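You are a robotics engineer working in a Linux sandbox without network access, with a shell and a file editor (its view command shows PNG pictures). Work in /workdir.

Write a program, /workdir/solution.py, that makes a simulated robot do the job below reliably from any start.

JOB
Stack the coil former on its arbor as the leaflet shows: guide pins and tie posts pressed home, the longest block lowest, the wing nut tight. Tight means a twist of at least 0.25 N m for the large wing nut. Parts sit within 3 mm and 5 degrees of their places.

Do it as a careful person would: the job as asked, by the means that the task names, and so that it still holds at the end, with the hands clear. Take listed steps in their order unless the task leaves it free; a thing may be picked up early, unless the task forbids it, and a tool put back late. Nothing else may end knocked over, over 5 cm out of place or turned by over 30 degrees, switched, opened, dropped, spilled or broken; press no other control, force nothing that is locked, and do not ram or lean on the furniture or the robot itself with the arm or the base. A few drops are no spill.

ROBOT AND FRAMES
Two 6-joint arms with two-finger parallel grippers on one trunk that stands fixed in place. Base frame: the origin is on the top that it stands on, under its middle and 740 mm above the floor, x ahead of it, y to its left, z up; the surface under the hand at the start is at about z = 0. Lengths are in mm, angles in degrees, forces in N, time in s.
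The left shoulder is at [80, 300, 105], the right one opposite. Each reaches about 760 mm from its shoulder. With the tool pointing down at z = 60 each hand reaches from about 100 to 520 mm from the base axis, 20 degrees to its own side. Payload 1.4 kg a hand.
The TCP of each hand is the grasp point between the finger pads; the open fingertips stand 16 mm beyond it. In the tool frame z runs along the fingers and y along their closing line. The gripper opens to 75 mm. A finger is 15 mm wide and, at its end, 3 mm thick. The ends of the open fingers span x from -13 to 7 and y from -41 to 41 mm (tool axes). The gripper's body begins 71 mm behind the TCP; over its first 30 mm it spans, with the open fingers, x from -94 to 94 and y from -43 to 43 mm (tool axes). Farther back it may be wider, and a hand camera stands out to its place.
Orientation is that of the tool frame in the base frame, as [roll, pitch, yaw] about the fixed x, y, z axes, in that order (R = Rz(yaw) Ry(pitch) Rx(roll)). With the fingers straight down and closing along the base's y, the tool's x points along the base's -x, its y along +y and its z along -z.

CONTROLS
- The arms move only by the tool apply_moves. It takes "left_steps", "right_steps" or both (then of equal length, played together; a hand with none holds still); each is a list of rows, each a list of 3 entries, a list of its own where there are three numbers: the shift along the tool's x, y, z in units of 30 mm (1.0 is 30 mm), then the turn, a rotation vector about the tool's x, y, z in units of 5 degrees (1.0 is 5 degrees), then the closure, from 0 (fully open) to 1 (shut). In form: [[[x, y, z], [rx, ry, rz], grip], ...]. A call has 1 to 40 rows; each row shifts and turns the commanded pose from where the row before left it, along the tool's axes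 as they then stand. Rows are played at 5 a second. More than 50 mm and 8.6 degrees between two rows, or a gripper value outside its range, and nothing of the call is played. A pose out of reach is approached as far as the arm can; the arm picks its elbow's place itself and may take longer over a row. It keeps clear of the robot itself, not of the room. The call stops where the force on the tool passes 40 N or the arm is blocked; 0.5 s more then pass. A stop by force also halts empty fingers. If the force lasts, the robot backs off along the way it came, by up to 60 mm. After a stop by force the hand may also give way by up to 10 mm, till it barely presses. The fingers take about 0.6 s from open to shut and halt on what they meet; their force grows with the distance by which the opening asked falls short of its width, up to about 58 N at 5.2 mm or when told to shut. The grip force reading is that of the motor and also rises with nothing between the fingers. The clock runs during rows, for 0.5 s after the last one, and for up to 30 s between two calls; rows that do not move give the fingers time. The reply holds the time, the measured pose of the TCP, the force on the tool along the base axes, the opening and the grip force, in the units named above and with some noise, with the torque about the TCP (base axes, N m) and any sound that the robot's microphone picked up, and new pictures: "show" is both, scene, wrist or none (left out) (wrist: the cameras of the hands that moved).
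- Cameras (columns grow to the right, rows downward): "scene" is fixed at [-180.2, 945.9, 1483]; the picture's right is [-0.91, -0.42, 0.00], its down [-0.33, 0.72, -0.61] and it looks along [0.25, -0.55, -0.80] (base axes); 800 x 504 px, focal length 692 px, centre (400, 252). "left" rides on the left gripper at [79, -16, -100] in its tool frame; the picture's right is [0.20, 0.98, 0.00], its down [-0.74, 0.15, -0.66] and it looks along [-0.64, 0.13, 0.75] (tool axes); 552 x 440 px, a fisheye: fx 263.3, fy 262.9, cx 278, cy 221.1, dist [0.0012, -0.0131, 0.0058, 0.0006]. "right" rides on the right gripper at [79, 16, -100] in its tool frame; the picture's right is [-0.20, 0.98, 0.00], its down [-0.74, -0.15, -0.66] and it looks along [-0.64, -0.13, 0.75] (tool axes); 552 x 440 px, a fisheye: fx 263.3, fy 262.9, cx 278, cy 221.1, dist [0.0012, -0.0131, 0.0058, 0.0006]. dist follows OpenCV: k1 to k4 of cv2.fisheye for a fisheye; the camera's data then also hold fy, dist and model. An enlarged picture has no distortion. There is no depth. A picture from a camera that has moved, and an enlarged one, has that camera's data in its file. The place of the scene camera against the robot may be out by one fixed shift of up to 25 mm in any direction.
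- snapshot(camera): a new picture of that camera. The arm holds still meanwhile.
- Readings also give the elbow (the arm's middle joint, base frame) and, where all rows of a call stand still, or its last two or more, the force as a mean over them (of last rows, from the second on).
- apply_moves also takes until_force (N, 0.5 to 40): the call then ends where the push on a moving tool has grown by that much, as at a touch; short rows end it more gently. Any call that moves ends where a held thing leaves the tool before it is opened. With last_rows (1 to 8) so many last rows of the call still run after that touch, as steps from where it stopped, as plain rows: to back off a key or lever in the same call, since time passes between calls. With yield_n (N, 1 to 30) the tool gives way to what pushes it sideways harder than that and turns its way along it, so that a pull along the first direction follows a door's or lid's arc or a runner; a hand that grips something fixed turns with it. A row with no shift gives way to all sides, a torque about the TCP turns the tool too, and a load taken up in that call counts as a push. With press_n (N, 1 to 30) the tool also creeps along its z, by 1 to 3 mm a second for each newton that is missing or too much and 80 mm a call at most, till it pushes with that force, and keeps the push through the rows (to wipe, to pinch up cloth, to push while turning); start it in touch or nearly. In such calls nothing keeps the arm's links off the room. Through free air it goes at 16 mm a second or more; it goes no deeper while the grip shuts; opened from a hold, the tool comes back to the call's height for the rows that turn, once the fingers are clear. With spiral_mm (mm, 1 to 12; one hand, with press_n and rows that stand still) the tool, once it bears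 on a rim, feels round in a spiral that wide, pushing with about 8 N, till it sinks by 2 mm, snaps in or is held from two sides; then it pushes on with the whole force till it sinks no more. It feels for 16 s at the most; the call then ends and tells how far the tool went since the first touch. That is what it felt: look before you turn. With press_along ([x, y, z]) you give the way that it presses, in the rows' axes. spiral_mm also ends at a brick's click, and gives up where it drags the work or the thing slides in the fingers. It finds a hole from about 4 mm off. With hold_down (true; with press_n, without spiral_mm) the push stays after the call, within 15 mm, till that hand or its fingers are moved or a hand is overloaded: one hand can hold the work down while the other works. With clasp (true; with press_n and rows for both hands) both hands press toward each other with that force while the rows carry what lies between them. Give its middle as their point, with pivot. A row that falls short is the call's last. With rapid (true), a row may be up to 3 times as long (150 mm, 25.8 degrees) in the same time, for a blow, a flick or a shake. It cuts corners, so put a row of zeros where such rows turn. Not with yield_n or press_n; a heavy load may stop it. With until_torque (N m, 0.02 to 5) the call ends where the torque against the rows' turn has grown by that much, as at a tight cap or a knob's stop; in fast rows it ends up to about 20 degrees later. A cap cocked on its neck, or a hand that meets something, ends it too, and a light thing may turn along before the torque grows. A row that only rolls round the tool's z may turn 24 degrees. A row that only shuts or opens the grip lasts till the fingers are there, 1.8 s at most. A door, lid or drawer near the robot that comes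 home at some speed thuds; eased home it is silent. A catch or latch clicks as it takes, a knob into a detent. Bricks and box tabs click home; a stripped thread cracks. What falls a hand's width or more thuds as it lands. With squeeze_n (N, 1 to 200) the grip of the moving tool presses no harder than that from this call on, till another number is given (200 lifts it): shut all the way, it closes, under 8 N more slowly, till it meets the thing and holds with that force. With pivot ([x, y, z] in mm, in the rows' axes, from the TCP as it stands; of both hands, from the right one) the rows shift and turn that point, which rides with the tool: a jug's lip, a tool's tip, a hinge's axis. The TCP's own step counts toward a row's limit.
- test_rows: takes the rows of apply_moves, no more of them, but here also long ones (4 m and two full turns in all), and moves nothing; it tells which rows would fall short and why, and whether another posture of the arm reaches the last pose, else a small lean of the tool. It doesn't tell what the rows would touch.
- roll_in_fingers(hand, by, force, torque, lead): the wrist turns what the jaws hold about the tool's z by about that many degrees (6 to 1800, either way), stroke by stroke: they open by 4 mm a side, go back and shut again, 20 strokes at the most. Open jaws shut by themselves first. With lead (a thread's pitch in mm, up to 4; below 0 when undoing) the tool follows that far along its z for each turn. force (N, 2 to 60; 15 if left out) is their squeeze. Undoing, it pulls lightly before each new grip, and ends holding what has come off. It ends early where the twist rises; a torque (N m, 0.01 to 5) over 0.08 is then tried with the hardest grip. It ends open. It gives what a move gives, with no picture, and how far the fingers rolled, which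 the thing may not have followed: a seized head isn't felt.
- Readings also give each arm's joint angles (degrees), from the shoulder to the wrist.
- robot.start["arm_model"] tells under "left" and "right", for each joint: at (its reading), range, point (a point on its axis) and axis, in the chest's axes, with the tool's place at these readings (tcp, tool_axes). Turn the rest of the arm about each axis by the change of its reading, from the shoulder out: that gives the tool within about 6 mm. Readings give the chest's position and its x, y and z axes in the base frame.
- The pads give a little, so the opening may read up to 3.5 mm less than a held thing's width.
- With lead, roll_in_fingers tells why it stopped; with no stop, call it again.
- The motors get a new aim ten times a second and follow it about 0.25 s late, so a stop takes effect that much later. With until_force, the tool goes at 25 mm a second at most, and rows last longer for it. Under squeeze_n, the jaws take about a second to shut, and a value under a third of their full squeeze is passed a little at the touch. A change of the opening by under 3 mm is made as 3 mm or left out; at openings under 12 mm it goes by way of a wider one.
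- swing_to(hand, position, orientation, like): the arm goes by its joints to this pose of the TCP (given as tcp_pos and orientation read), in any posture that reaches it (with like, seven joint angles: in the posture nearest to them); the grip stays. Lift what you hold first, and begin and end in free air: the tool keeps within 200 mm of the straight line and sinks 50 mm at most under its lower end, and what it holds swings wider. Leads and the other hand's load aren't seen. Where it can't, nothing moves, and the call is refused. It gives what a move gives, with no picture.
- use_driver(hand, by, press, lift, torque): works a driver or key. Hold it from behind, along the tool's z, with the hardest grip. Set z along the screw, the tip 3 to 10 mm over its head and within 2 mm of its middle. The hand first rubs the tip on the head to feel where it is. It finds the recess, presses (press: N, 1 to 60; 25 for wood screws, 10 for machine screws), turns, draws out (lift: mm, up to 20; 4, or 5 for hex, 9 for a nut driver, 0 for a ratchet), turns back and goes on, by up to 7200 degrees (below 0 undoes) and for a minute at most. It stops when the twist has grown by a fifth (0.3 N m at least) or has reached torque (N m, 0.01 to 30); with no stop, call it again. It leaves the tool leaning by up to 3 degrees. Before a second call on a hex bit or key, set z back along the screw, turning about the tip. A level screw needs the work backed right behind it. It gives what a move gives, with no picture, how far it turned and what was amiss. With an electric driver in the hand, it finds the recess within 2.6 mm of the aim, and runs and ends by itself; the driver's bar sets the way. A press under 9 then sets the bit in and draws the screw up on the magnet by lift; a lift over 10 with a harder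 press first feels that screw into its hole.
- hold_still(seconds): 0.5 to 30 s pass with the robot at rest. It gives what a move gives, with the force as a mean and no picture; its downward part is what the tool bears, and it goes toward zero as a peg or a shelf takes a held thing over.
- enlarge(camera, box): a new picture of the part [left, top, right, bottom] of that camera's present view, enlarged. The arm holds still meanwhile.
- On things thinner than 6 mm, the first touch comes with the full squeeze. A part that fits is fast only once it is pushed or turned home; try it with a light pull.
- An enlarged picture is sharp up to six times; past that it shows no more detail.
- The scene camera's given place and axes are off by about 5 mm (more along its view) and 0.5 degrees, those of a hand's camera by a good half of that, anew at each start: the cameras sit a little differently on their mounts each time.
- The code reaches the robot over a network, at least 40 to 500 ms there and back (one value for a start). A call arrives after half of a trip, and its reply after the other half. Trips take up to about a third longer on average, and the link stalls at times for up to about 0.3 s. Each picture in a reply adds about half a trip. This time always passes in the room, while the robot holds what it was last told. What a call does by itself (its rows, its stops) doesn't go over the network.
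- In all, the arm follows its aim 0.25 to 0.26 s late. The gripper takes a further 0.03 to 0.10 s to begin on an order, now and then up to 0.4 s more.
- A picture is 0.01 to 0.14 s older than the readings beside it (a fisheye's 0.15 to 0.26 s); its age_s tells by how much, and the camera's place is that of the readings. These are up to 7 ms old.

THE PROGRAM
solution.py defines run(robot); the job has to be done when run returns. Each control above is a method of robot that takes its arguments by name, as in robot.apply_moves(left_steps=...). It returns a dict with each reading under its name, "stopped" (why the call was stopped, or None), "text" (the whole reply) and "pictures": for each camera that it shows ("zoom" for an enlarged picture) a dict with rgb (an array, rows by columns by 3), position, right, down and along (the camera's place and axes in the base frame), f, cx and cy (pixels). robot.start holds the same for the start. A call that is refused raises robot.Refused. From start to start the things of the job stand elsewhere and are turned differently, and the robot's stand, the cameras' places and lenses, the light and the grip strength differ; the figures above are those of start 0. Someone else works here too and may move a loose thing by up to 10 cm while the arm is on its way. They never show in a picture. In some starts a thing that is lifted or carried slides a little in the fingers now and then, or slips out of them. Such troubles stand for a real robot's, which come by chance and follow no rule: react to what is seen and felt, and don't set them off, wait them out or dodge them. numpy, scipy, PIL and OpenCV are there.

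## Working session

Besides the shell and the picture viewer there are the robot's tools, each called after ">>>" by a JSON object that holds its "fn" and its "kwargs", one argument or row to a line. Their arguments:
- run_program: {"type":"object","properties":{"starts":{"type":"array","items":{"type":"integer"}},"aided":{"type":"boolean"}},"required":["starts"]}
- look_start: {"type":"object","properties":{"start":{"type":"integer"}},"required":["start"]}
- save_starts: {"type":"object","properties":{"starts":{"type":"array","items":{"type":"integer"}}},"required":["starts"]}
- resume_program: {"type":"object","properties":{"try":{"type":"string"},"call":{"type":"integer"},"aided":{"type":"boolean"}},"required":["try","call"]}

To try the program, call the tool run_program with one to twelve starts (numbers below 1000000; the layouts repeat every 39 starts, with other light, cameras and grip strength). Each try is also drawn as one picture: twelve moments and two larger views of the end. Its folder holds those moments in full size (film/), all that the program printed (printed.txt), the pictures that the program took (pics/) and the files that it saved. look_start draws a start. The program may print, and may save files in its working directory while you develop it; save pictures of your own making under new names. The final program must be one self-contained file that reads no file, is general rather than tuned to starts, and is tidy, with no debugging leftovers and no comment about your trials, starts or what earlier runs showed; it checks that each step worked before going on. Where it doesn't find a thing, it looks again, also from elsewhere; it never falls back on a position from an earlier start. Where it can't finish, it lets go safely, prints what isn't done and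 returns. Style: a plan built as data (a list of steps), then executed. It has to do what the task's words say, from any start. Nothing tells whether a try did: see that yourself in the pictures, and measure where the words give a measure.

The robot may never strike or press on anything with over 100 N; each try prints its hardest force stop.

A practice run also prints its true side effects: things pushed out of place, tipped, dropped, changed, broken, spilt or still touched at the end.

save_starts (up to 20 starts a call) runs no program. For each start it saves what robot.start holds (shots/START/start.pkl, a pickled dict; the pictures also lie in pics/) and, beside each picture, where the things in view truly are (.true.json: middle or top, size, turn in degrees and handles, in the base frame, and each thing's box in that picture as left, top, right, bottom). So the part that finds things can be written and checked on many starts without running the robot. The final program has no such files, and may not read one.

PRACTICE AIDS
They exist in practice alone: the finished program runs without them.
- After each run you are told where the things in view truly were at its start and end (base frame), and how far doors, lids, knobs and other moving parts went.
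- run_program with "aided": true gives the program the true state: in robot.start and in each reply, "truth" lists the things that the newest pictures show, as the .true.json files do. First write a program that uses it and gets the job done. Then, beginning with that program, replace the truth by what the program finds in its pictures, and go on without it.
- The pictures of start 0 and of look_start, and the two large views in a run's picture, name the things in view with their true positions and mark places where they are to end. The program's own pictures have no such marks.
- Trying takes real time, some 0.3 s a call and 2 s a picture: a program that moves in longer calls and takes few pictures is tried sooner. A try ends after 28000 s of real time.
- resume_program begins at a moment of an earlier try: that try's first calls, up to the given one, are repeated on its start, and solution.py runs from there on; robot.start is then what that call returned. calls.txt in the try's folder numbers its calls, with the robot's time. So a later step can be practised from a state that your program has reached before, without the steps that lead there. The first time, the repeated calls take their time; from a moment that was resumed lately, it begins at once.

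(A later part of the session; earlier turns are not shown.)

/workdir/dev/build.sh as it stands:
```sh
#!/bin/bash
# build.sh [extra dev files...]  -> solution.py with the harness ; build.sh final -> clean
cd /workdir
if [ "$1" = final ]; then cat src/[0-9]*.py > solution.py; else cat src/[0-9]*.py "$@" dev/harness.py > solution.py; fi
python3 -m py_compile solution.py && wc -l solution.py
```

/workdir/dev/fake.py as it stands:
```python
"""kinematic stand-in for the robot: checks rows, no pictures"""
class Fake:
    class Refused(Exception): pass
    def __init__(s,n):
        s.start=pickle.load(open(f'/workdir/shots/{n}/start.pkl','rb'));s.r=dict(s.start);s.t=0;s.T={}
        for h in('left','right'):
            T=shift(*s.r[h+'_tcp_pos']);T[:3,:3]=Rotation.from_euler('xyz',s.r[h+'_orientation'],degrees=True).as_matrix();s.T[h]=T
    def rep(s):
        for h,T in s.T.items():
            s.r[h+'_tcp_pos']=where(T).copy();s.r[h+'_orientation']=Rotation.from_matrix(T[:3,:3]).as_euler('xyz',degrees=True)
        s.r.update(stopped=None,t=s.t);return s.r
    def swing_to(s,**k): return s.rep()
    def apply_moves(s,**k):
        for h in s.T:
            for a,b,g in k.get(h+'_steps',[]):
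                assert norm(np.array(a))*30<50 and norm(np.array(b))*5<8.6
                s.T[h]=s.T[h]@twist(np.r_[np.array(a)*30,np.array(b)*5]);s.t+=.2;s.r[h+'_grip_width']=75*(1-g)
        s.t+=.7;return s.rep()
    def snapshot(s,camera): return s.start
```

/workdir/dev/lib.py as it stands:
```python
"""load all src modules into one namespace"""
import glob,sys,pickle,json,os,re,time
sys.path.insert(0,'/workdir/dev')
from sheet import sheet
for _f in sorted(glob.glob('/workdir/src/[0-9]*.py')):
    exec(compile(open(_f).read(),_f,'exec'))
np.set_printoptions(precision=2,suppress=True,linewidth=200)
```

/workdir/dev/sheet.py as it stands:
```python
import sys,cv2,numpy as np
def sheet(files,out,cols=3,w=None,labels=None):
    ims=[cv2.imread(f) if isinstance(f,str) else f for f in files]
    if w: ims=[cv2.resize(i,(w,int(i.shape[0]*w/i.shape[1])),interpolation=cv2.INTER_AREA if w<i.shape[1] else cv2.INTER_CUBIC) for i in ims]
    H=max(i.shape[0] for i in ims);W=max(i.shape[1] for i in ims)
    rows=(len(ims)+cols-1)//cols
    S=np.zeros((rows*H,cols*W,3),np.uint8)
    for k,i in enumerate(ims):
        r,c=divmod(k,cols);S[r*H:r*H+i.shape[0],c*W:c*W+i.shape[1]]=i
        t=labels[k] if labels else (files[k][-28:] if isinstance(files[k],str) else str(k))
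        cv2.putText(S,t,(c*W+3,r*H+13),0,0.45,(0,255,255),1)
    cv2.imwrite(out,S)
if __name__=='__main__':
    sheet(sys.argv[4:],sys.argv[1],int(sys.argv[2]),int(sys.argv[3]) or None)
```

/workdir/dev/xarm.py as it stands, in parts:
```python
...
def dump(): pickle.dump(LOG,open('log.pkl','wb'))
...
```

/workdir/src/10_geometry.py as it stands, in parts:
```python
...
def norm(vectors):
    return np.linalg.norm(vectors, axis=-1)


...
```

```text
right 330 -380 [-47.03  -4.36 102.62  82.48  70.01  87.84] [ 0.27  0.2  -0.6   0.8   0.31  0.31]
right 270 -560 [-75.72  -1.53 100.    76.39  70.64 105.16] [0.11 0.1  0.03 0.03 0.28 0.12]
right 100 -500 [-112.25  -39.11  113.37   81.63   77.91   87.57] [ 0.1  -0.77  0.18 -0.22  0.15  0.12]
[[ 0.38  0.78  0.72  0.65  0.73  0.72]
 [-0.46 -0.67 -0.71 -0.92 -0.91 -0.6 ]]
END calls 39 robot s 63.8 wall 89 cpu 1

start 123: the program ran to its end; ended at 69 s after 38 calls; force stops 0; side effects: none; picture: runs/010_start123/film.png
truly, at the start (base frame, mm): cheek plate middle [300.0, 331.0, 17.0], turned -26.0 degrees; red former block middle [347.0, -501.0, 6.0], turned -126.0 degrees; cheek plate middle [261.0, 252.0, 17.0], turned -26.0 degrees; yellow former block middle [241.0, -273.0, 6.0], turned 19.0 degrees; cheek plate middle [222.0, 173.0, 17.0], turned -26.0 degrees; green former block middle [194.0, -545.0, 6.0], turned 76.0 degrees; cheek plate middle [425.0, 269.0, 17.0], turned -26.0 degrees; blue former block middle [219.0, -428.0, 6.0], turned -35.0 degrees; cheek plate middle [386.0, 190.0, 17.0], turned -26.0 degrees; white former block middle [492.0, -381.0, 6.0], turned -173.0 degrees; cheek plate middle [347.0, 111.0, 17.0], turned -26.0 degrees; guide pin middle [415.0, -305.0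, 59.0], turned -80.0 degrees; guide pin middle [464.0, -296.0, 59.0], turned -80.0 degrees; brass tie post middle [410.0, -66.0, 7.0], turned 178.0 degrees; brass tie post middle [226.0, -12.0, 7.0], turned -133.0 degrees; large wing nut middle [458.0, 0.0, 11.0], turned -173.0 degrees
truly, at the end (base frame, mm): cheek plate middle [300.0, 331.0, 17.0], turned -26.0 degrees; red former block middle [347.0, -501.0, 6.0], turned -126.0 degrees; cheek plate middle [261.0, 252.0, 17.0], turned -26.0 degrees; yellow former block middle [241.0, -273.0, 6.0], turned 19.0 degrees; cheek plate middle [222.0, 173.0, 17.0], turned -26.0 degrees; green former block middle [194.0, -545.0, 6.0], turned 76.0 degrees; cheek plate middle [425.0, 269.0, 17.0], turned -26.0 degrees; blue former block middle [219.0, -428.0, 6.0], turned -35.0 degrees; cheek plate middle [386.0, 190.0, 17.0], turned -26.0 degrees; white former block middle [492.0, -381.0, 6.0], turned -173.0 degrees; cheek plate middle [347.0, 111.0, 17.0], turned -26.0 degrees; guide pin middle [415.0, -305.0, 59.0], turned -80.0 degrees; guide pin middle [464.0, -296.0, 59.0], turned -80.0 degrees; brass tie post middle [410.0, -66.0, 7.0], turned 178.0 degrees; brass tie post middle [226.0, -12.0, 7.0], turned -133.0 degrees; large wing nut middle [458.0, 0.0, 11.0], turned -173.0 degrees
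left 385 40 [20.6  18.08 66.81 75.4  71.46 71.07] [ 0.73 -0.62  1.   -0.5   0.18  0.17]
left 385 -120 [ 35.19  25.76  62.58  63.86  74.31 103.58] [-0.   -0.21  0.17 -0.09  0.4  -0.05]
left 200 40 [ 32.32  -3.87 101.9   81.12  70.02  92.47] [ 0.05  0.45  0.02  0.18 -0.13  0.01]
left 200 250 [-14.62 -45.07 120.54  82.46  77.94  62.74] [ 0.11 -0.15 -0.34  0.36  0.35  0.05]
left 400 280 [-21.59   3.35  94.74  78.86  70.22  98.94] [-0.02  0.05  0.64 -0.82  0.11 -0.31]
left 450 480 [-43.78  20.38  74.09  79.73  70.83 107.2 ] [ 0.03 -0.32  0.3   0.18 -0.06 -0.09]
[[ 0.43  0.97  0.74  0.8   0.62  0.71]
 [-0.48 -0.87 -0.99 -0.64 -0.83 -0.66]]
right 385 -40 [20.75 17.72 67.63 74.89 71.52 71.22] [-0.13 -0.67  0.79 -0.23 -0.04 -0.07]
right 385 120 [ 35.41  25.59  63.12  63.45  74.41 103.77] [ 0.17 -0.27  0.72 -0.58  0.08 -0.19]
right 200 -60 [ 28.66  -5.92 104.02  82.39  70.01  88.57] [-0.    0.22  0.43 -0.04 -0.08 -0.13]
right 180 -200 [ 11.83 -46.03 121.33  80.8   82.43  73.43] [-0.16 -0.81 -0.17  0.55 -0.04  0.04]
right 430 -220 [-4.71 -1.02 89.89 66.55 78.96 89.92] [ 0.16 -0.1   0.52 -0.1   0.14 -0.05]
right 560 -330 [-16.74  26.95  65.79  82.49  70.55 104.08] [ 0.09 -0.4   0.25  0.13  0.09  0.13]
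right 520 -520 [-35.64  26.31  56.26  71.05  85.04 102.75] [ 0.02  0.02 -0.68  0.56  0.14 -0.18]
right 330 -380 [-47.11  -4.47 102.71  82.53  70.01  87.75] [-0.88  0.02  0.37  0.63  0.05 -0.79]
right 270 -560 [-76.49   8.11  89.7   82.73  70.01  88.41] [-0.08  0.32  0.09 -0.32 -0.1  -0.21]
right 100 -500 [-118.23  -31.34  110.2    82.68   70.21   67.24] [ 0.56 -0.77  0.04  0.05  0.28  0.54]
[[ 0.54  0.88  0.58  0.74  0.74  0.73]
 [-0.52 -0.63 -0.93 -0.88 -0.83 -0.62]]
END calls 39 robot s 69.2 wall 99 cpu 1

start 124: the program ran to its end; ended at 64 s after 38 calls; force stops 0; side effects: none; picture: runs/010_start124/film.png
truly, at the start (base frame, mm): cheek plate middle [223.0, 259.0, 17.0], turned 10.0 degrees; red former block middle [496.0, -431.0, 6.0], turned 107.0 degrees; cheek plate middle [239.0, 173.0, 17.0], turned 10.0 degrees; yellow former block middle [176.0, -229.0, 6.0], turned 130.0 degrees; cheek plate middle [255.0, 87.0, 17.0], turned 10.0 degrees; green former block middle [151.0, -376.0, 6.0], turned -37.0 degrees; cheek plate middle [361.0, 285.0, 17.0], turned 10.0 degrees; blue former block middle [236.0, -527.0, 6.0], turned 39.0 degrees; cheek plate middle [377.0, 198.0, 17.0], turned 10.0 degrees; white former block middle [350.0, -438.0, 6.0], turned -43.0 degrees; cheek plate middle [392.0, 112.0, 17.0], turned 10.0 degrees; guide pin middle [433.0, -220.0, 59.0], turned -113.0 degrees; guide pin middle [478.0, -240.0, 59.0], turned -113.0 degrees; brass tie post middle [363.0, -306.0, 7.0], turned 180.0 degrees; large wing nut middle [471.0, -145.0, 11.0], turned -38.0 degrees; pin block middle [457.0, -230.0, 15.0], turned -113.0 degrees
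truly, at the end (base frame, mm): cheek plate middle [223.0, 259.0, 17.0], turned 10.0 degrees; red former block middle [496.0, -431.0, 6.0], turned 107.0 degrees; cheek plate middle [239.0, 173.0, 17.0], turned 10.0 degrees; yellow former block middle [176.0, -229.0, 6.0], turned 130.0 degrees; cheek plate middle [255.0, 87.0, 17.0], turned 10.0 degrees; green former block middle [151.0, -376.0, 6.0], turned -37.0 degrees; cheek plate middle [361.0, 285.0, 17.0], turned 10.0 degrees; blue former block middle [236.0, -527.0, 6.0], turned 39.0 degrees; cheek plate middle [377.0, 198.0, 17.0], turned 10.0 degrees; white former block middle [350.0, -438.0, 6.0], turned -43.0 degrees; cheek plate middle [392.0, 112.0, 17.0], turned 10.0 degrees; guide pin middle [433.0, -220.0, 59.0], turned -113.0 degrees; guide pin middle [478.0, -240.0, 59.0], turned -113.0 degrees; brass tie post middle [363.0, -306.0, 7.0], turned 180.0 degrees; brass tie post middle [231.0, -20.0, 7.0], turned 25.0 degrees; large wing nut middle [471.0, -145.0, 11.0], turned -38.0 degrees
left 385 40 [20.52 18.07 66.87 75.37 71.44 70.99] [ 0.02 -0.52  0.33  0.41  0.12  0.19]
left 385 -120 [ 35.14  25.68  62.77  63.77  74.29 103.53] [ 0.07 -0.06 -0.26  0.18  0.14 -0.07]
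left 200 40 [ 32.21  -3.91 102.01  81.1   70.02  92.35] [ 0.01  0.09 -0.16  0.43  0.09  0.07]
left 200 250 [-14.95 -45.04 120.55  82.48  77.82  62.43] [ 0.63 -0.44 -0.09  0.2   0.52  0.56]
left 400 280 [-21.69   3.29  94.87  78.83  70.22  98.84] [ 0.02 -0.03  0.13 -0.4   0.15  0.41]
left 450 480 [-43.85  20.29  74.28  79.65  70.82 107.13] [-0.07 -0.3   0.23  0.3   0.03  0.09]
[[ 0.5   0.96  0.76  0.63  0.71  0.53]
 [-0.6  -0.72 -0.82 -0.73 -0.87 -0.69]]
right 385 -40 [20.73 17.9  67.33 75.01 71.51 71.2 ] [ 0.35 -0.65  0.67  0.13  0.25  0.28]
right 385 120 [ 35.34  25.74  62.85  63.58  74.38 103.71] [-0.03 -0.65  0.78 -0.84  0.28 -0.14]
right 200 -60 [ 28.59  -5.79 103.88  82.42  70.01  88.5 ] [-0.04 -0.31  0.62  0.18  0.01 -0.01]
right 180 -200 [ 11.73 -45.89 121.23  80.77  82.39  73.34] [ 0.23 -0.47 -0.07  0.13  0.38  0.15]
right 430 -220 [-4.78 -0.88 89.69 66.62 78.93 89.86] [-0.04  0.5  -0.09 -0.04 -0.17 -0.24]
right 560 -330 [-16.8   27.1   65.52  82.63  70.55 104.02] [-0.07 -0.27  0.06  0.03  0.13  0.03]
right 520 -520 [-35.7   26.48  55.95  71.2   85.01 102.69] [ 0.11  0.48 -0.55 -0.32  0.27  0.37]
right 330 -380 [-47.17  -4.34 102.57  82.56  70.01  87.69] [0.03 0.24 0.08 0.02 0.01 0.1 ]
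right 270 -560 [-75.85  -1.54  99.98  76.47  70.63 105.02] [ 0.07  0.21 -0.18  0.05  0.09  0.19]
right 100 -500 [-112.68  -39.08  113.29   81.76   77.74   87.17] [-0.25 -0.83  0.08  0.16  0.35 -0.09]
[[ 0.47  0.89  0.71  0.69  0.55  0.63]
 [-0.49 -0.71 -0.85 -0.71 -0.85 -0.71]]
END calls 39 robot s 63.7 wall 87 cpu 1

start 125: the program ran to its end; ended at 71 s after 38 calls; force stops 0; side effects: none; picture: runs/010_start125/film.png
truly, at the start (base frame, mm): cheek plate middle [338.0, 223.0, 17.0], turned 2.0 degrees; red former block middle [276.0, -422.0, 6.0], turned 145.0 degrees; cheek plate middle [341.0, 135.0, 17.0], turned 2.0 degrees; yellow former block middle [262.0, -305.0, 6.0], turned 163.0 degrees; cheek plate middle [343.0, 47.0, 17.0], turned 2.0 degrees; green former block middle [517.0, -368.0, 6.0], turned 159.0 degrees; cheek plate middle [478.0, 227.0, 17.0], turned 2.0 degrees; blue former block middle [318.0, -530.0, 6.0], turned -33.0 degrees; cheek plate middle [481.0, 139.0, 17.0], turned 2.0 degrees; white former block middle [434.0, -460.0, 6.0], turned 22.0 degrees; cheek plate middle [483.0, 52.0, 17.0], turned 2.0 degrees; guide pin middle [468.0, -270.0, 59.0], turned -89.0 degrees; guide pin middle [518.0, -269.0, 59.0], turned -89.0 degrees; brass tie post middle [477.0, -40.0, 7.0], turned 27.0 degrees; large wing nut middle [193.0, -80.0, 11.0], turned -24.0 degrees; ribbed plate rest middle [411.0, 137.0, 7.0], turned -88.0 degrees
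truly, at the end (base frame, mm): cheek plate middle [338.0, 223.0, 17.0], turned 2.0 degrees; red former block middle [276.0, -422.0, 6.0], turned 145.0 degrees; cheek plate middle [341.0, 135.0, 17.0], turned 2.0 degrees; yellow former block middle [262.0, -305.0, 6.0], turned 163.0 degrees; cheek plate middle [343.0, 47.0, 17.0], turned 2.0 degrees; green former block middle [517.0, -368.0, 6.0], turned 159.0 degrees; cheek plate middle [478.0, 227.0, 17.0], turned 2.0 degrees; blue former block middle [318.0, -530.0, 6.0], turned -33.0 degrees; cheek plate middle [481.0, 139.0, 17.0], turned 2.0 degrees; white former block middle [434.0, -460.0, 6.0], turned 22.0 degrees; cheek plate middle [483.0, 52.0, 17.0], turned 2.0 degrees; guide pin middle [468.0, -270.0, 59.0], turned -89.0 degrees; guide pin middle [518.0, -269.0, 59.0], turned -89.0 degrees; brass tie post middle [477.0, -40.0, 7.0], turned 27.0 degrees; brass tie post middle [261.0, -53.0, 7.0], turned 29.0 degrees; large wing nut middle [193.0, -80.0, 11.0], turned -24.0 degrees
left 385 40 [20.58 18.   66.93 75.36 71.46 71.05] [ 0.07 -0.27  0.3  -0.09  0.4  -0.16]
left 385 -120 [ 35.2   25.67  62.74  63.8   74.31 103.58] [ 0.04 -0.12 -0.32  0.59  0.11 -0.09]
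left 200 40 [ 32.29  -3.93 101.97  81.13  70.02  92.44] [ 0.13 -0.02  0.03  0.12  0.29  0.44]
left 200 250 [-14.73 -45.11 120.56  82.51  77.9   62.63] [ 0.48 -0.64  0.04  0.04  0.48  0.73]
left 400 280 [-21.61   3.28  94.82  78.86  70.22  98.92] [-0.17 -0.2   0.82 -0.55 -0.11 -0.03]
left 450 480 [-43.79  20.29  74.22  79.69  70.83 107.19] [-0.33 -0.32  0.48 -0.03 -0.05  0.02]
[[ 0.49  0.98  0.72  0.78  0.72  0.7 ]
 [-0.55 -0.71 -0.89 -0.85 -0.92 -0.79]]
right 385 -40 [20.73 17.94 67.24 75.06 71.51 71.2 ] [ 0.12 -0.32  0.32  0.17  0.4  -0.15]
right 385 120 [ 35.33  25.77  62.78  63.63  74.37 103.7 ] [ 0.53 -0.65  0.04 -0.76  0.15  0.14]
right 200 -60 [ 28.57  -5.75 103.84  82.44  70.01  88.48] [-0.02 -0.03  0.09  0.22  0.11 -0.03]
right 180 -200 [ 11.69 -45.85 121.18  80.78  82.37  73.31] [-0.49 -0.74  0.13  0.05 -0.26 -0.3 ]
right 430 -220 [-4.79 -0.85 89.63 66.66 78.92 89.85] [-0.28 -0.18  0.77 -0.52 -0.31 -0.25]
right 560 -330 [-16.82  27.13  65.46  82.66  70.55 104.  ] [-0.03 -0.12  0.08  0.31  0.13  0.14]
right 520 -520 [-35.72  26.52  55.86  71.25  85.   102.68] [-0.01  0.62  0.24 -0.09  0.15 -0.11]
right 330 -380 [-47.2   -4.3  102.52  82.58  70.02  87.66] [-0.02  0.2   0.    0.22  0.12 -0.13]
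right 270 -560 [-75.88  -1.51  99.94  76.49  70.63 104.99] [ 0.13  0.15  0.18 -0.1   0.06  0.02]
right 100 -500 [-112.72  -39.04  113.25   81.78   77.72   87.13] [ 0.08 -0.45  0.16 -0.15  0.02 -0.01]
[[ 0.45  0.97  0.65  0.64  0.87  0.69]
 [-0.39 -0.73 -1.08 -0.61 -0.89 -0.55]]
END calls 39 robot s 71.1 wall 100 cpu 1

start 126: the program ran to its end; ended at 64 s after 38 calls; force stops 0; side effects: none; picture: runs/010_start126/film.png
truly, at the start (base frame, mm): cheek plate middle [340.0, 221.0, 17.0], turned 4.0 degrees; red former block middle [279.0, -330.0, 6.0], turned 69.0 degrees; cheek plate middle [347.0, 133.0, 17.0], turned 4.0 degrees; yellow former block middle [442.0, -609.0, 6.0], turned 38.0 degrees; cheek plate middle [353.0, 46.0, 17.0], turned 4.0 degrees; green former block middle [457.0, -113.0, 6.0], turned -76.0 degrees; cheek plate middle [480.0, 231.0, 17.0], turned 4.0 degrees; blue former block middle [173.0, -159.0, 6.0], turned 105.0 degrees; cheek plate middle [486.0, 144.0, 17.0], turned 4.0 degrees; white former block middle [475.0, -254.0, 6.0], turned 126.0 degrees; cheek plate middle [493.0, 56.0, 17.0], turned 4.0 degrees; guide pin middle [433.0, -346.0, 59.0], turned -79.0 degrees; guide pin middle [482.0, -337.0, 59.0], turned -79.0 degrees; brass tie post middle [335.0, -187.0, 7.0], turned 84.0 degrees; brass tie post middle [330.0, -414.0, 7.0], turned 158.0 degrees; large wing nut middle [183.0, 118.0, 11.0], turned 140.0 degrees
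truly, at the end (base frame, mm): cheek plate middle [340.0, 221.0, 17.0], turned 4.0 degrees; red former block middle [279.0, -330.0, 6.0], turned 69.0 degrees; cheek plate middle [347.0, 133.0, 17.0], turned 4.0 degrees; yellow former block middle [442.0, -609.0, 6.0], turned 38.0 degrees; cheek plate middle [353.0, 46.0, 17.0], turned 4.0 degrees; green former block middle [457.0, -113.0, 6.0], turned -76.0 degrees; cheek plate middle [480.0, 231.0, 17.0], turned 4.0 degrees; blue former block middle [173.0, -159.0, 6.0], turned 105.0 degrees; cheek plate middle [486.0, 144.0, 17.0], turned 4.0 degrees; white former block middle [475.0, -254.0, 6.0], turned 126.0 degrees; cheek plate middle [493.0, 56.0, 17.0], turned 4.0 degrees; guide pin middle [433.0, -346.0, 59.0], turned -79.0 degrees; guide pin middle [482.0, -337.0, 59.0], turned -79.0 degrees; brass tie post middle [335.0, -187.0, 7.0], turned 84.0 degrees; brass tie post middle [330.0, -414.0, 7.0], turned 158.0 degrees; large wing nut middle [183.0, 118.0, 11.0], turned 140.0 degrees
left 385 40 [20.56 17.94 67.01 75.35 71.45 71.03] [-0.04 -0.06 -0.05  0.46  0.19 -0.04]
left 385 -120 [ 35.21  25.6   62.83  63.77  74.31 103.59] [-0.04 -0.09 -0.03 -0.21 -0.09 -0.12]
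left 200 40 [ 32.31  -3.97 102.01  81.12  70.02  92.46] [ 0.04 -0.08  0.36  0.1   0.28 -0.  ]
left 200 250 [-14.78 -45.14 120.56  82.55  77.88  62.59] [-0.06 -0.46 -0.07  0.24  0.16 -0.07]
left 400 280 [-21.59   3.25  94.86  78.84  70.22  98.94] [ 0.1   0.06  0.52 -0.52 -0.01  0.03]
left 450 480 [-43.77  20.26  74.27  79.66  70.83 107.21] [-0.17 -0.01  0.12  0.24  0.1  -0.22]
[[ 0.51  0.82  0.75  0.69  0.77  0.72]
 [-0.49 -0.77 -0.82 -0.76 -0.89 -0.63]]
right 385 -40 [20.81 17.91 67.26 75.05 71.53 71.28] [ 0.1  -0.47  0.66 -0.29  0.26 -0.17]
right 385 120 [ 35.39  25.81  62.67  63.68  74.4  103.76] [-0.06 -0.03 -0.28  0.4   0.31 -0.16]
right 200 -60 [ 28.66  -5.75 103.78  82.46  70.01  88.57] [-0.31 -0.01 -0.    0.38 -0.19 -0.25]
right 180 -200 [ 12.01 -45.88 121.18  80.78  82.5   73.6 ] [ 0.35 -0.6   0.13 -0.12  0.26  0.54]
right 430 -220 [-12.63  -9.92 103.51  59.35  73.01 100.97] [-0.36  0.31  0.22  0.15 -0.07 -0.37]
right 560 -330 [-16.77  27.17  65.34  82.73  70.55 104.04] [ 0.09 -0.47  0.63 -0.13 -0.12  0.11]
right 520 -520 [-35.64  26.58  55.75  71.3   85.03 102.74] [ 0.18 -0.12 -0.22 -0.07  0.41  0.16]
right 330 -380 [-47.11  -4.3  102.47  82.6   70.01  87.76] [ 0.14  0.33 -0.16  0.37  0.12  0.04]
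right 270 -560 [-75.8   -1.49  99.87  76.52  70.64 105.07] [ 0.38  0.05  0.18 -0.23  0.38  0.33]
right 100 -500 [-112.42  -39.04  113.22   81.75   77.84   87.4 ] [ 0.24 -0.53  0.06 -0.04  0.08  0.36]
[[ 0.51  0.88  0.72  0.73  0.57  0.7 ]
 [-0.66 -0.75 -0.9  -0.83 -0.8  -0.77]]
END calls 39 robot s 64.1 wall 93 cpu 1

start 127: the program ran to its end; ended at 68 s after 38 calls; force stops 0; side effects: none; picture: runs/010_start127/film.png
truly, at the start (base frame, mm): cheek plate middle [340.0, 479.0, 17.0], turned -24.0 degrees; red former block middle [586.0, -325.0, 6.0], turned 129.0 degrees; cheek plate middle [304.0, 399.0, 17.0], turned -24.0 degrees; yellow former block middle [289.0, 139.0, 6.0], turned -132.0 degrees; cheek plate middle [268.0, 319.0, 17.0], turned -24.0 degrees; green former block middle [449.0, -123.0, 6.0], turned 28.0 degrees; cheek plate middle [468.0, 422.0, 17.0], turned -24.0 degrees; blue former block middle [265.0, -300.0, 6.0], turned 85.0 degrees; cheek plate middle [432.0, 342.0, 17.0], turned -24.0 degrees; white former block middle [256.0, -194.0, 6.0], turned 42.0 degrees; cheek plate middle [396.0, 262.0, 17.0], turned -24.0 degrees; guide pin middle [305.0, -112.0, 59.0], turned -90.0 degrees; guide pin middle [355.0, -111.0, 59.0], turned -90.0 degrees; brass tie post middle [321.0, -8.0, 7.0], turned -122.0 degrees; brass tie post middle [212.0, -330.0, 7.0], turned 84.0 degrees; large wing nut middle [482.0, 12.0, 11.0], turned 13.0 degrees
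truly, at the end (base frame, mm): cheek plate middle [340.0, 479.0, 17.0], turned -24.0 degrees; red former block middle [586.0, -325.0, 6.0], turned 129.0 degrees; cheek plate middle [304.0, 399.0, 17.0], turned -24.0 degrees; yellow former block middle [289.0, 139.0, 6.0], turned -132.0 degrees; cheek plate middle [268.0, 319.0, 17.0], turned -24.0 degrees; green former block middle [449.0, -123.0, 6.0], turned 28.0 degrees; cheek plate middle [468.0, 422.0, 17.0], turned -24.0 degrees; blue former block middle [265.0, -300.0, 6.0], turned 85.0 degrees; cheek plate middle [432.0, 342.0, 17.0], turned -24.0 degrees; cheek plate middle [396.0, 262.0, 17.0], turned -24.0 degrees; guide pin middle [305.0, -112.0, 59.0], turned -90.0 degrees; guide pin middle [355.0, -111.0, 59.0], turned -90.0 degrees; brass tie post middle [321.0, -8.0, 7.0], turned -122.0 degrees; brass tie post middle [212.0, -330.0, 7.0], turned 84.0 degrees; large wing nut middle [482.0, 12.0, 11.0], turned 13.0 degrees; ribbed plate rest middle [368.0, 371.0, 7.0], turned -114.0 degrees
left 385 40 [20.52 18.14 66.73 75.44 71.44 70.99] [-0.08 -0.45  0.95 -0.38  0.01 -0.18]
left 385 -120 [ 35.12  25.74  62.64  63.84  74.28 103.51] [ 0.13 -0.39  0.29 -0.01  0.15  0.17]
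left 200 40 [ 32.19  -3.86 101.94  81.12  70.02  92.33] [-0.15  0.23 -0.02  0.03 -0.11 -0.2 ]
left 200 250 [-14.92 -44.98 120.5   82.47  77.83  62.45] [-1.21 -0.41  0.18  0.02  0.22 -0.89]
left 400 280 [-21.71   3.35  94.79  78.86  70.22  98.81] [ 0.26  0.33 -0.01 -0.08  0.27  0.23]
left 450 480 [-43.87  20.35  74.18  79.7   70.82 107.1 ] [ 0.1   0.08 -0.12  0.41  0.09  0.01]
[[ 0.5   0.88  0.63  0.86  0.7   0.6 ]
 [-0.45 -0.8  -0.84 -0.78 -0.83 -0.58]]
right 385 -40 [20.68 17.91 67.26 75.09 71.49 71.15] [ 0.06 -0.15  0.07  0.46  0.21 -0.27]
right 385 120 [ 35.31  25.69  62.87  63.61  74.36 103.68] [ 0.27 -0.56  0.74 -0.13  0.24 -0.07]
right 200 -60 [ 28.49  -5.78 103.84  82.49  70.01  88.4 ] [-0.59 -0.01  0.02  0.19  0.01 -0.35]
right 180 -200 [ 11.58 -45.86 121.15  80.85  82.32  73.2 ] [ 0.29 -0.69 -0.28  0.44  0.37  0.22]
right 430 -220 [-4.83 -0.9  89.66 66.69 78.91 89.81] [-0.23  0.15  0.24 -0.05 -0.18 -0.02]
right 560 -330 [-16.87  27.06  65.57  82.65  70.54 103.94] [-0.15 -0.24  0.1   0.04  0.11  0.09]
right 520 -520 [-35.73  26.44  55.96  71.24  84.99 102.66] [-0.26  0.42  0.09  0.04 -0.23 -0.3 ]
right 330 -380 [-47.27  -4.33 102.53  82.63  70.02  87.59] [ 0.06 -0.11  0.37  0.06  0.31 -0.14]
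right 270 -560 [-75.93  -1.56  99.97  76.53  70.62 104.93] [-0.09  0.26 -0.02 -0.03  0.06  0.06]
right 100 -500 [-112.83  -39.07  113.22   81.86   77.67   87.02] [-0.51 -0.19 -0.12 -0.   -0.2  -0.58]
[[ 0.5   0.82  0.76  0.65  0.81  0.69]
 [-0.24 -0.67 -0.88 -0.92 -0.89 -0.52]]
END calls 39 robot s 68.1 wall 97 cpu 1

start 128: the program ran to its end; ended at 65 s after 38 calls; force stops 0; side effects: none; picture: runs/010_start128/film.png
truly, at the start (base frame, mm): cheek plate middle [325.0, 369.0, 17.0], turned -10.0 degrees; red former block middle [429.0, -365.0, 6.0], turned 92.0 degrees; cheek plate middle [309.0, 282.0, 17.0], turned -10.0 degrees; yellow former block middle [475.0, -62.0, 6.0], turned 59.0 degrees; cheek plate middle [294.0, 196.0, 17.0], turned -10.0 degrees; green former block middle [483.0, 60.0, 6.0], turned -77.0 degrees; cheek plate middle [463.0, 343.0, 17.0], turned -10.0 degrees; blue former block middle [443.0, -470.0, 6.0], turned -15.0 degrees; cheek plate middle [447.0, 257.0, 17.0], turned -10.0 degrees; white former block middle [266.0, -295.0, 6.0], turned -81.0 degrees; cheek plate middle [431.0, 171.0, 17.0], turned -10.0 degrees; guide pin middle [364.0, -149.0, 59.0], turned -102.0 degrees; guide pin middle [413.0, -160.0, 59.0], turned -102.0 degrees; brass tie post middle [189.0, 49.0, 7.0], turned -10.0 degrees; brass tie post middle [349.0, -221.0, 7.0], turned 179.0 degrees; large wing nut middle [233.0, -149.0, 11.0], turned 61.0 degrees
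truly, at the end (base frame, mm): cheek plate middle [325.0, 369.0, 17.0], turned -10.0 degrees; red former block middle [429.0, -365.0, 6.0], turned 92.0 degrees; cheek plate middle [309.0, 282.0, 17.0], turned -10.0 degrees; yellow former block middle [475.0, -62.0, 6.0], turned 59.0 degrees; cheek plate middle [294.0, 196.0, 17.0], turned -10.0 degrees; green former block middle [483.0, 60.0, 6.0], turned -77.0 degrees; cheek plate middle [463.0, 343.0, 17.0], turned -10.0 degrees; blue former block middle [443.0, -470.0, 6.0], turned -15.0 degrees; cheek plate middle [447.0, 257.0, 17.0], turned -10.0 degrees; white former block middle [266.0, -295.0, 6.0], turned -81.0 degrees; cheek plate middle [431.0, 171.0, 17.0], turned -10.0 degrees; guide pin middle [364.0, -149.0, 59.0], turned -102.0 degrees; guide pin middle [413.0, -160.0, 59.0], turned -102.0 degrees; brass tie post middle [189.0, 49.0, 7.0], turned -10.0 degrees; brass tie post middle [349.0, -221.0, 7.0], turned 179.0 degrees; large wing nut middle [233.0, -149.0, 11.0], turned 61.0 degrees
left 385 40 [20.53 18.15 66.72 75.43 71.44 71.  ] [ 0.04  0.15 -0.13  0.22  0.07 -0.42]
left 385 -120 [ 35.13  25.76  62.61  63.85  74.28 103.52] [ 0.24 -0.08 -0.28  0.23  0.17  0.22]
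left 200 40 [ 32.21  -3.85 101.93  81.11  70.02  92.35] [ 0.31 -0.6   0.86 -0.04  0.19  0.22]
left 200 250 [-14.86 -44.98 120.51  82.45  77.86  62.52] [ 1.2  -0.41  0.03 -0.07  0.79  1.09]
left 400 280 [-21.69   3.36  94.78  78.85  70.22  98.84] [-0.03  0.32 -0.01 -0.71  0.06 -0.03]
left 450 480 [-43.86  20.37  74.16  79.7   70.82 107.12] [-0.07 -0.5   0.64  0.01  0.05  0.3 ]
[[ 0.44  0.8   0.59  0.75  0.66  0.63]
 [-0.64 -0.65 -0.73 -0.77 -0.86 -0.74]]
right 385 -40 [20.78 18.01 67.18 75.04 71.52 71.25] [ 0.06  0.09  0.04  0.15  0.12 -0.11]
right 385 120 [ 35.35  25.89  62.62  63.66  74.38 103.72] [-0.08 -0.26  0.02  0.08  0.27 -0.28]
right 200 -60 [ 28.6   -5.7  103.83  82.38  70.01  88.51] [-0.44 -0.36  0.45  0.24  0.11 -0.13]
right 180 -200 [ 11.88 -45.8  121.22  80.68  82.45  73.48] [ 0.03 -0.37 -0.15 -1.22  0.39  0.13]
right 430 -220 [  0.04  -6.76  95.42  64.64  87.57 107.84] [-0.01  0.2   0.63 -0.36 -0.08 -0.24]
right 560 -330 [-16.82  27.2   65.38  82.67  70.55 103.99] [-0.1  -0.19  0.18  0.09  0.07 -0.03]
right 520 -520 [-35.7   26.64  55.7   71.29  85.01 102.69] [-0.07  0.23 -1.03  0.83 -0.05 -0.32]
right 330 -380 [-47.16  -4.25 102.51  82.52  70.01  87.7 ] [ 0.12  0.4  -0.21  0.12  0.01 -0.1 ]
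right 270 -560 [-75.86  -1.45  99.92  76.45  70.63 105.  ] [ 0.    0.16  0.07 -0.04 -0.04 -0.18]
right 100 -500 [-112.59  -38.98  113.26   81.68   77.77   87.25] [ 1.06 -0.04 -0.08 -0.31  0.66  0.91]
[[ 0.55  0.77  0.71  0.73  0.64  0.81]
 [-0.56 -0.76 -0.87 -0.68 -0.86 -0.71]]
END calls 39 robot s 65.0 wall 89 cpu 1
```

```bash
cd /workdir
cat > dev/harness.py <<'E'

# ---- dev harness (not part of the final program)
import pickle, time, traceback, builtins
np.set_printoptions(precision=2, suppress=True, linewidth=200)
class Recorder:
    def __init__(s, robot):
        s._r = robot; s.Refused = robot.Refused; s.start = robot.start; s.log = [('start', {}, s.slim(robot.start))]; s.t = robot.start['t']
    def slim(s, r):
        r = dict(r); r['pictures'] = {k: {a: b for a, b in p.items() if a != 'rgb'} for k, p in (r.get('pictures') or {}).items()}
        return r
    def __getattr__(s, name):
        def call(**k):
            try: r = getattr(s._r, name)(**k)
            except s.Refused as e:
                s.log.append((name, k, 'REFUSED ' + str(e))); print('REFUSED', name, e); raise
            s.log.append((name, k, s.slim(r))); s.t = r.get('t', s.t)
            if r.get('stopped'): print('STOPPED', r['stopped'])
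            return r
        return call
NOTES = []
def print(*a):
    NOTES.append('%d %.0fs ' % (len(REC.log) - 1, REC.t) + ' '.join(str(x) for x in a))
_run = run
def run(robot):
    global REC
    REC = Recorder(robot); t0 = time.time(); c0 = time.process_time()
    try: _run(REC)
    except Exception: print(traceback.format_exc()); builtins.print('CRASH')
    finally:
        pickle.dump(REC.log, open('log.pkl', 'wb'))
        open('notes.txt', 'w').write('\n'.join(NOTES) + '\n')
        builtins.print(NOTES[-1][-160:] if NOTES else '', '| wall', round(time.time() - t0), 'cpu', round(time.process_time() - c0))
E
cat >> dev/lib.py <<'E'
def load_log(run):
    """[(name,args,reply)] with lazily loaded pictures"""
    return pickle.load(open(f'/workdir/runs/{run}/log.pkl','rb'))
def with_rgb(run,n,r):
    r=dict(r);r['pictures']={k:dict(p,rgb=cv2.imread(f'/workdir/runs/{run}/pics/{n:03d}_{k}.png')[:,:,::-1].copy()) for k,p in r['pictures'].items()};return r
class Replay:
    class Refused(Exception): pass
    class End(BaseException): pass
    def __init__(s,run,until=None):
        s.run=run;s.log=load_log(run);s.n=0;s.start=with_rgb(run,0,s.log[0][2]);s.until=until or len(s.log)-1;s.t=0
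    def __getattr__(s,name):
        def call(**k):
            if s.n>=s.until: raise s.End('end of log')
            s.n+=1;nm,args,r=s.log[s.n]
            if nm!=name: raise s.End(f'call {s.n}: {name} but log has {nm}')
            if isinstance(r,str): raise s.Refused(r)
            s.t=r.get('t',s.t);return with_rgb(s.run,s.n,r)
        return call
def truths(run):
    out={}
    for nm,a,r in load_log(run):
        if isinstance(r,str): continue
        for cam,l in (r.get('truth') or {}).items():
            for t in l:
                c=np.array(t['centre'])
                if not any(norm(c-np.array(o['centre']))<4 for o in out.setdefault(t['name'],[])): out[t['name']].append(t)
    return out
E
python3 - <<'E'
exec(open('/workdir/dev/lib.py').read())
T=truths('010_start117');print({k:len(v) for k,v in T.items()})
for n in range(117,129):
    T=truths(f'010_start{n}');print(n,{k:(v[0]['centre'],v[0]['size'],v[0]['yaw']) for k,v in T.items() if k in('former arbor','post block') or 'lea' in k})
ims=[]
for n,c in zip(range(117,129),[6,22,8,24]*3):
    f=glob.glob(f'runs/010_start{n}/pics/*_[lr]*.png');f.sort();ims.append(f[[2,8,3,9][n%4]])
sheet(ims,'tmp/s.png',4,400)
E
```

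```text
Traceback (most recent call last):
  File "<stdin>", line 2, in <module>
  File "<string>", line 30, in truths
AttributeError: 'list' object has no attribute 'items'
```

View /workdir/tmp/s.png

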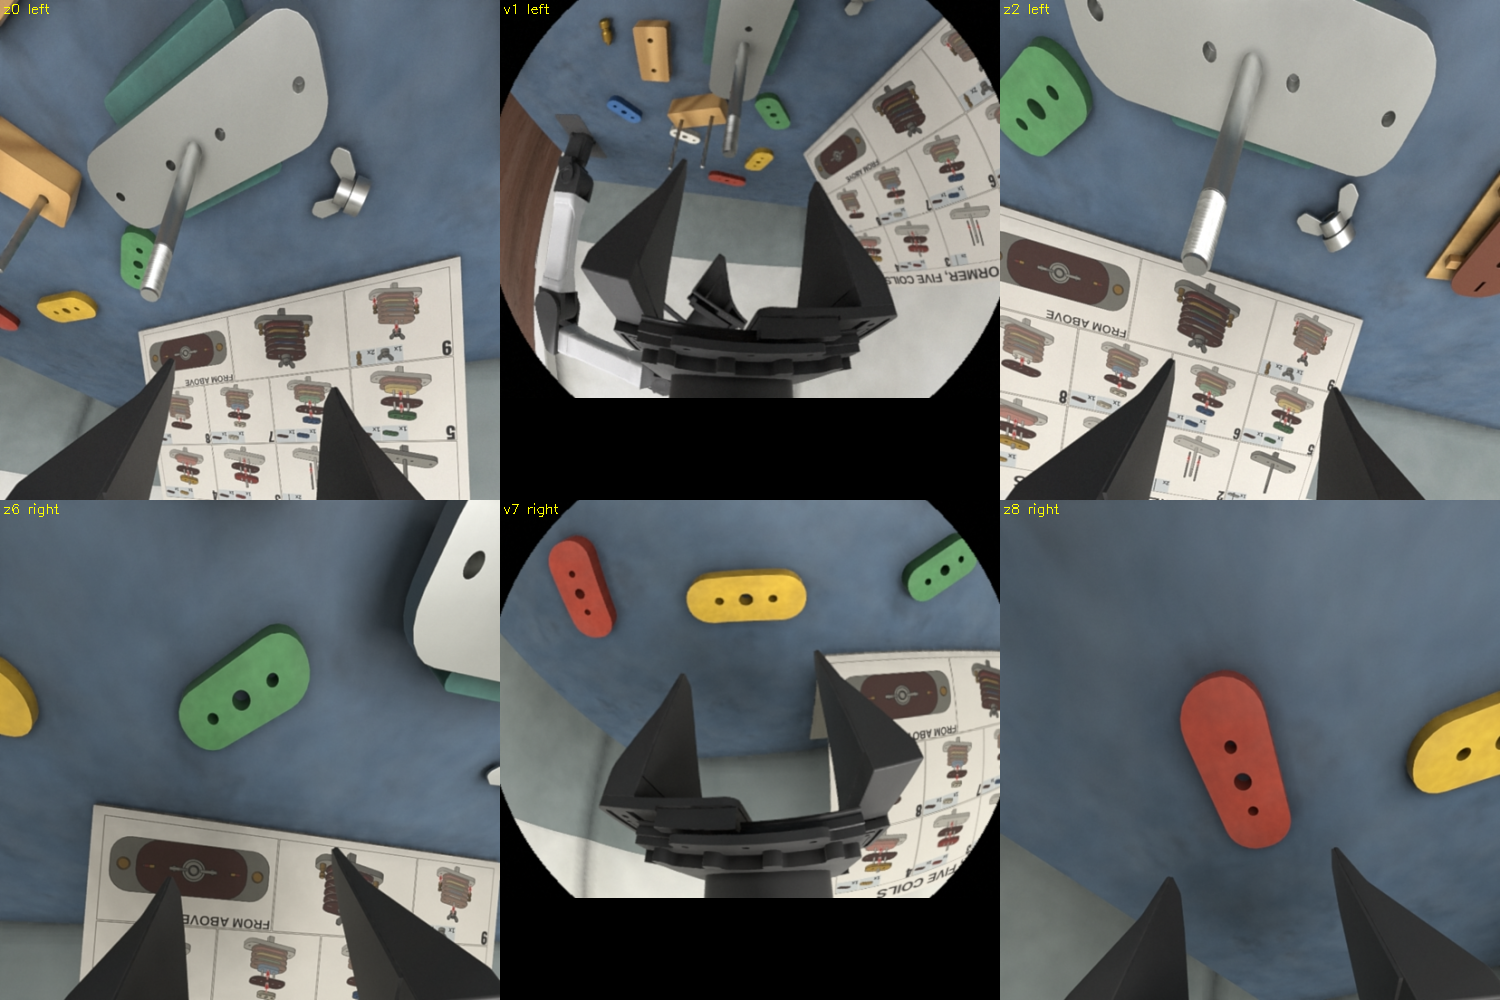

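```bash
cd /workdir && python3 - <<'E'
s=open('dev/lib.py').read()
s=s.replace("for cam,l in (r.get('truth') or {}).items():\n            for t in l:","tr=r.get('truth') or []\n        for l in (tr.values() if isinstance(tr,dict) else [tr]):\n            for t in l:")
open('dev/lib.py','w').write(s)
E
rm -f tmp/s.png; python3 - <<'E'
exec(open('/workdir/dev/lib.py').read())
T=truths('010_start117');print({k:len(v) for k,v in T.items()})
for n in range(117,129):
    T=truths(f'010_start{n}');print(n,{k:(v[0]['centre'],v[0]['size'],v[0]['yaw']) for k,v in T.items() if k in('former arbor','post block') or 'lea' in k})
ims=[]
for n,c in zip(range(117,129),[6,22,8,24]*3):
    f=glob.glob(f'runs/010_start{n}/pics/*_[lr]*.png');f.sort();ims.append(f[[2,8,3,9][n%4]])
sheet(ims,'tmp/s.png',4,400)
E
```

```text
{'cheek plate': 6, 'red former block': 1, 'yellow former block': 1, 'green former block': 1, 'blue former block': 1, 'white former block': 1, 'guide pin': 2, 'brass tie post': 2, 'large wing nut': 1}
117 {}
118 {'post block': ([280.0, -90.0, 8.0], [90.0, 40.0, 16.0], -90.0)}
119 {}
120 {}
121 {}
122 {}
123 {'former arbor': ([335.0, -85.0, 86.0], [166.0, 56.0, 164.0], -90.0), 'post block': ([230.0, -140.0, 8.0], [90.0, 40.0, 16.0], -90.0)}
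124 {'former arbor': ([385.0, -85.0, 86.0], [166.0, 56.0, 164.0], -90.0)}
125 {}
126 {'former arbor': ([385.0, -135.0, 86.0], [166.0, 56.0, 164.0], -90.0), 'post block': ([280.0, -190.0, 8.0], [90.0, 40.0, 16.0], -90.0)}
127 {}
128 {}
```

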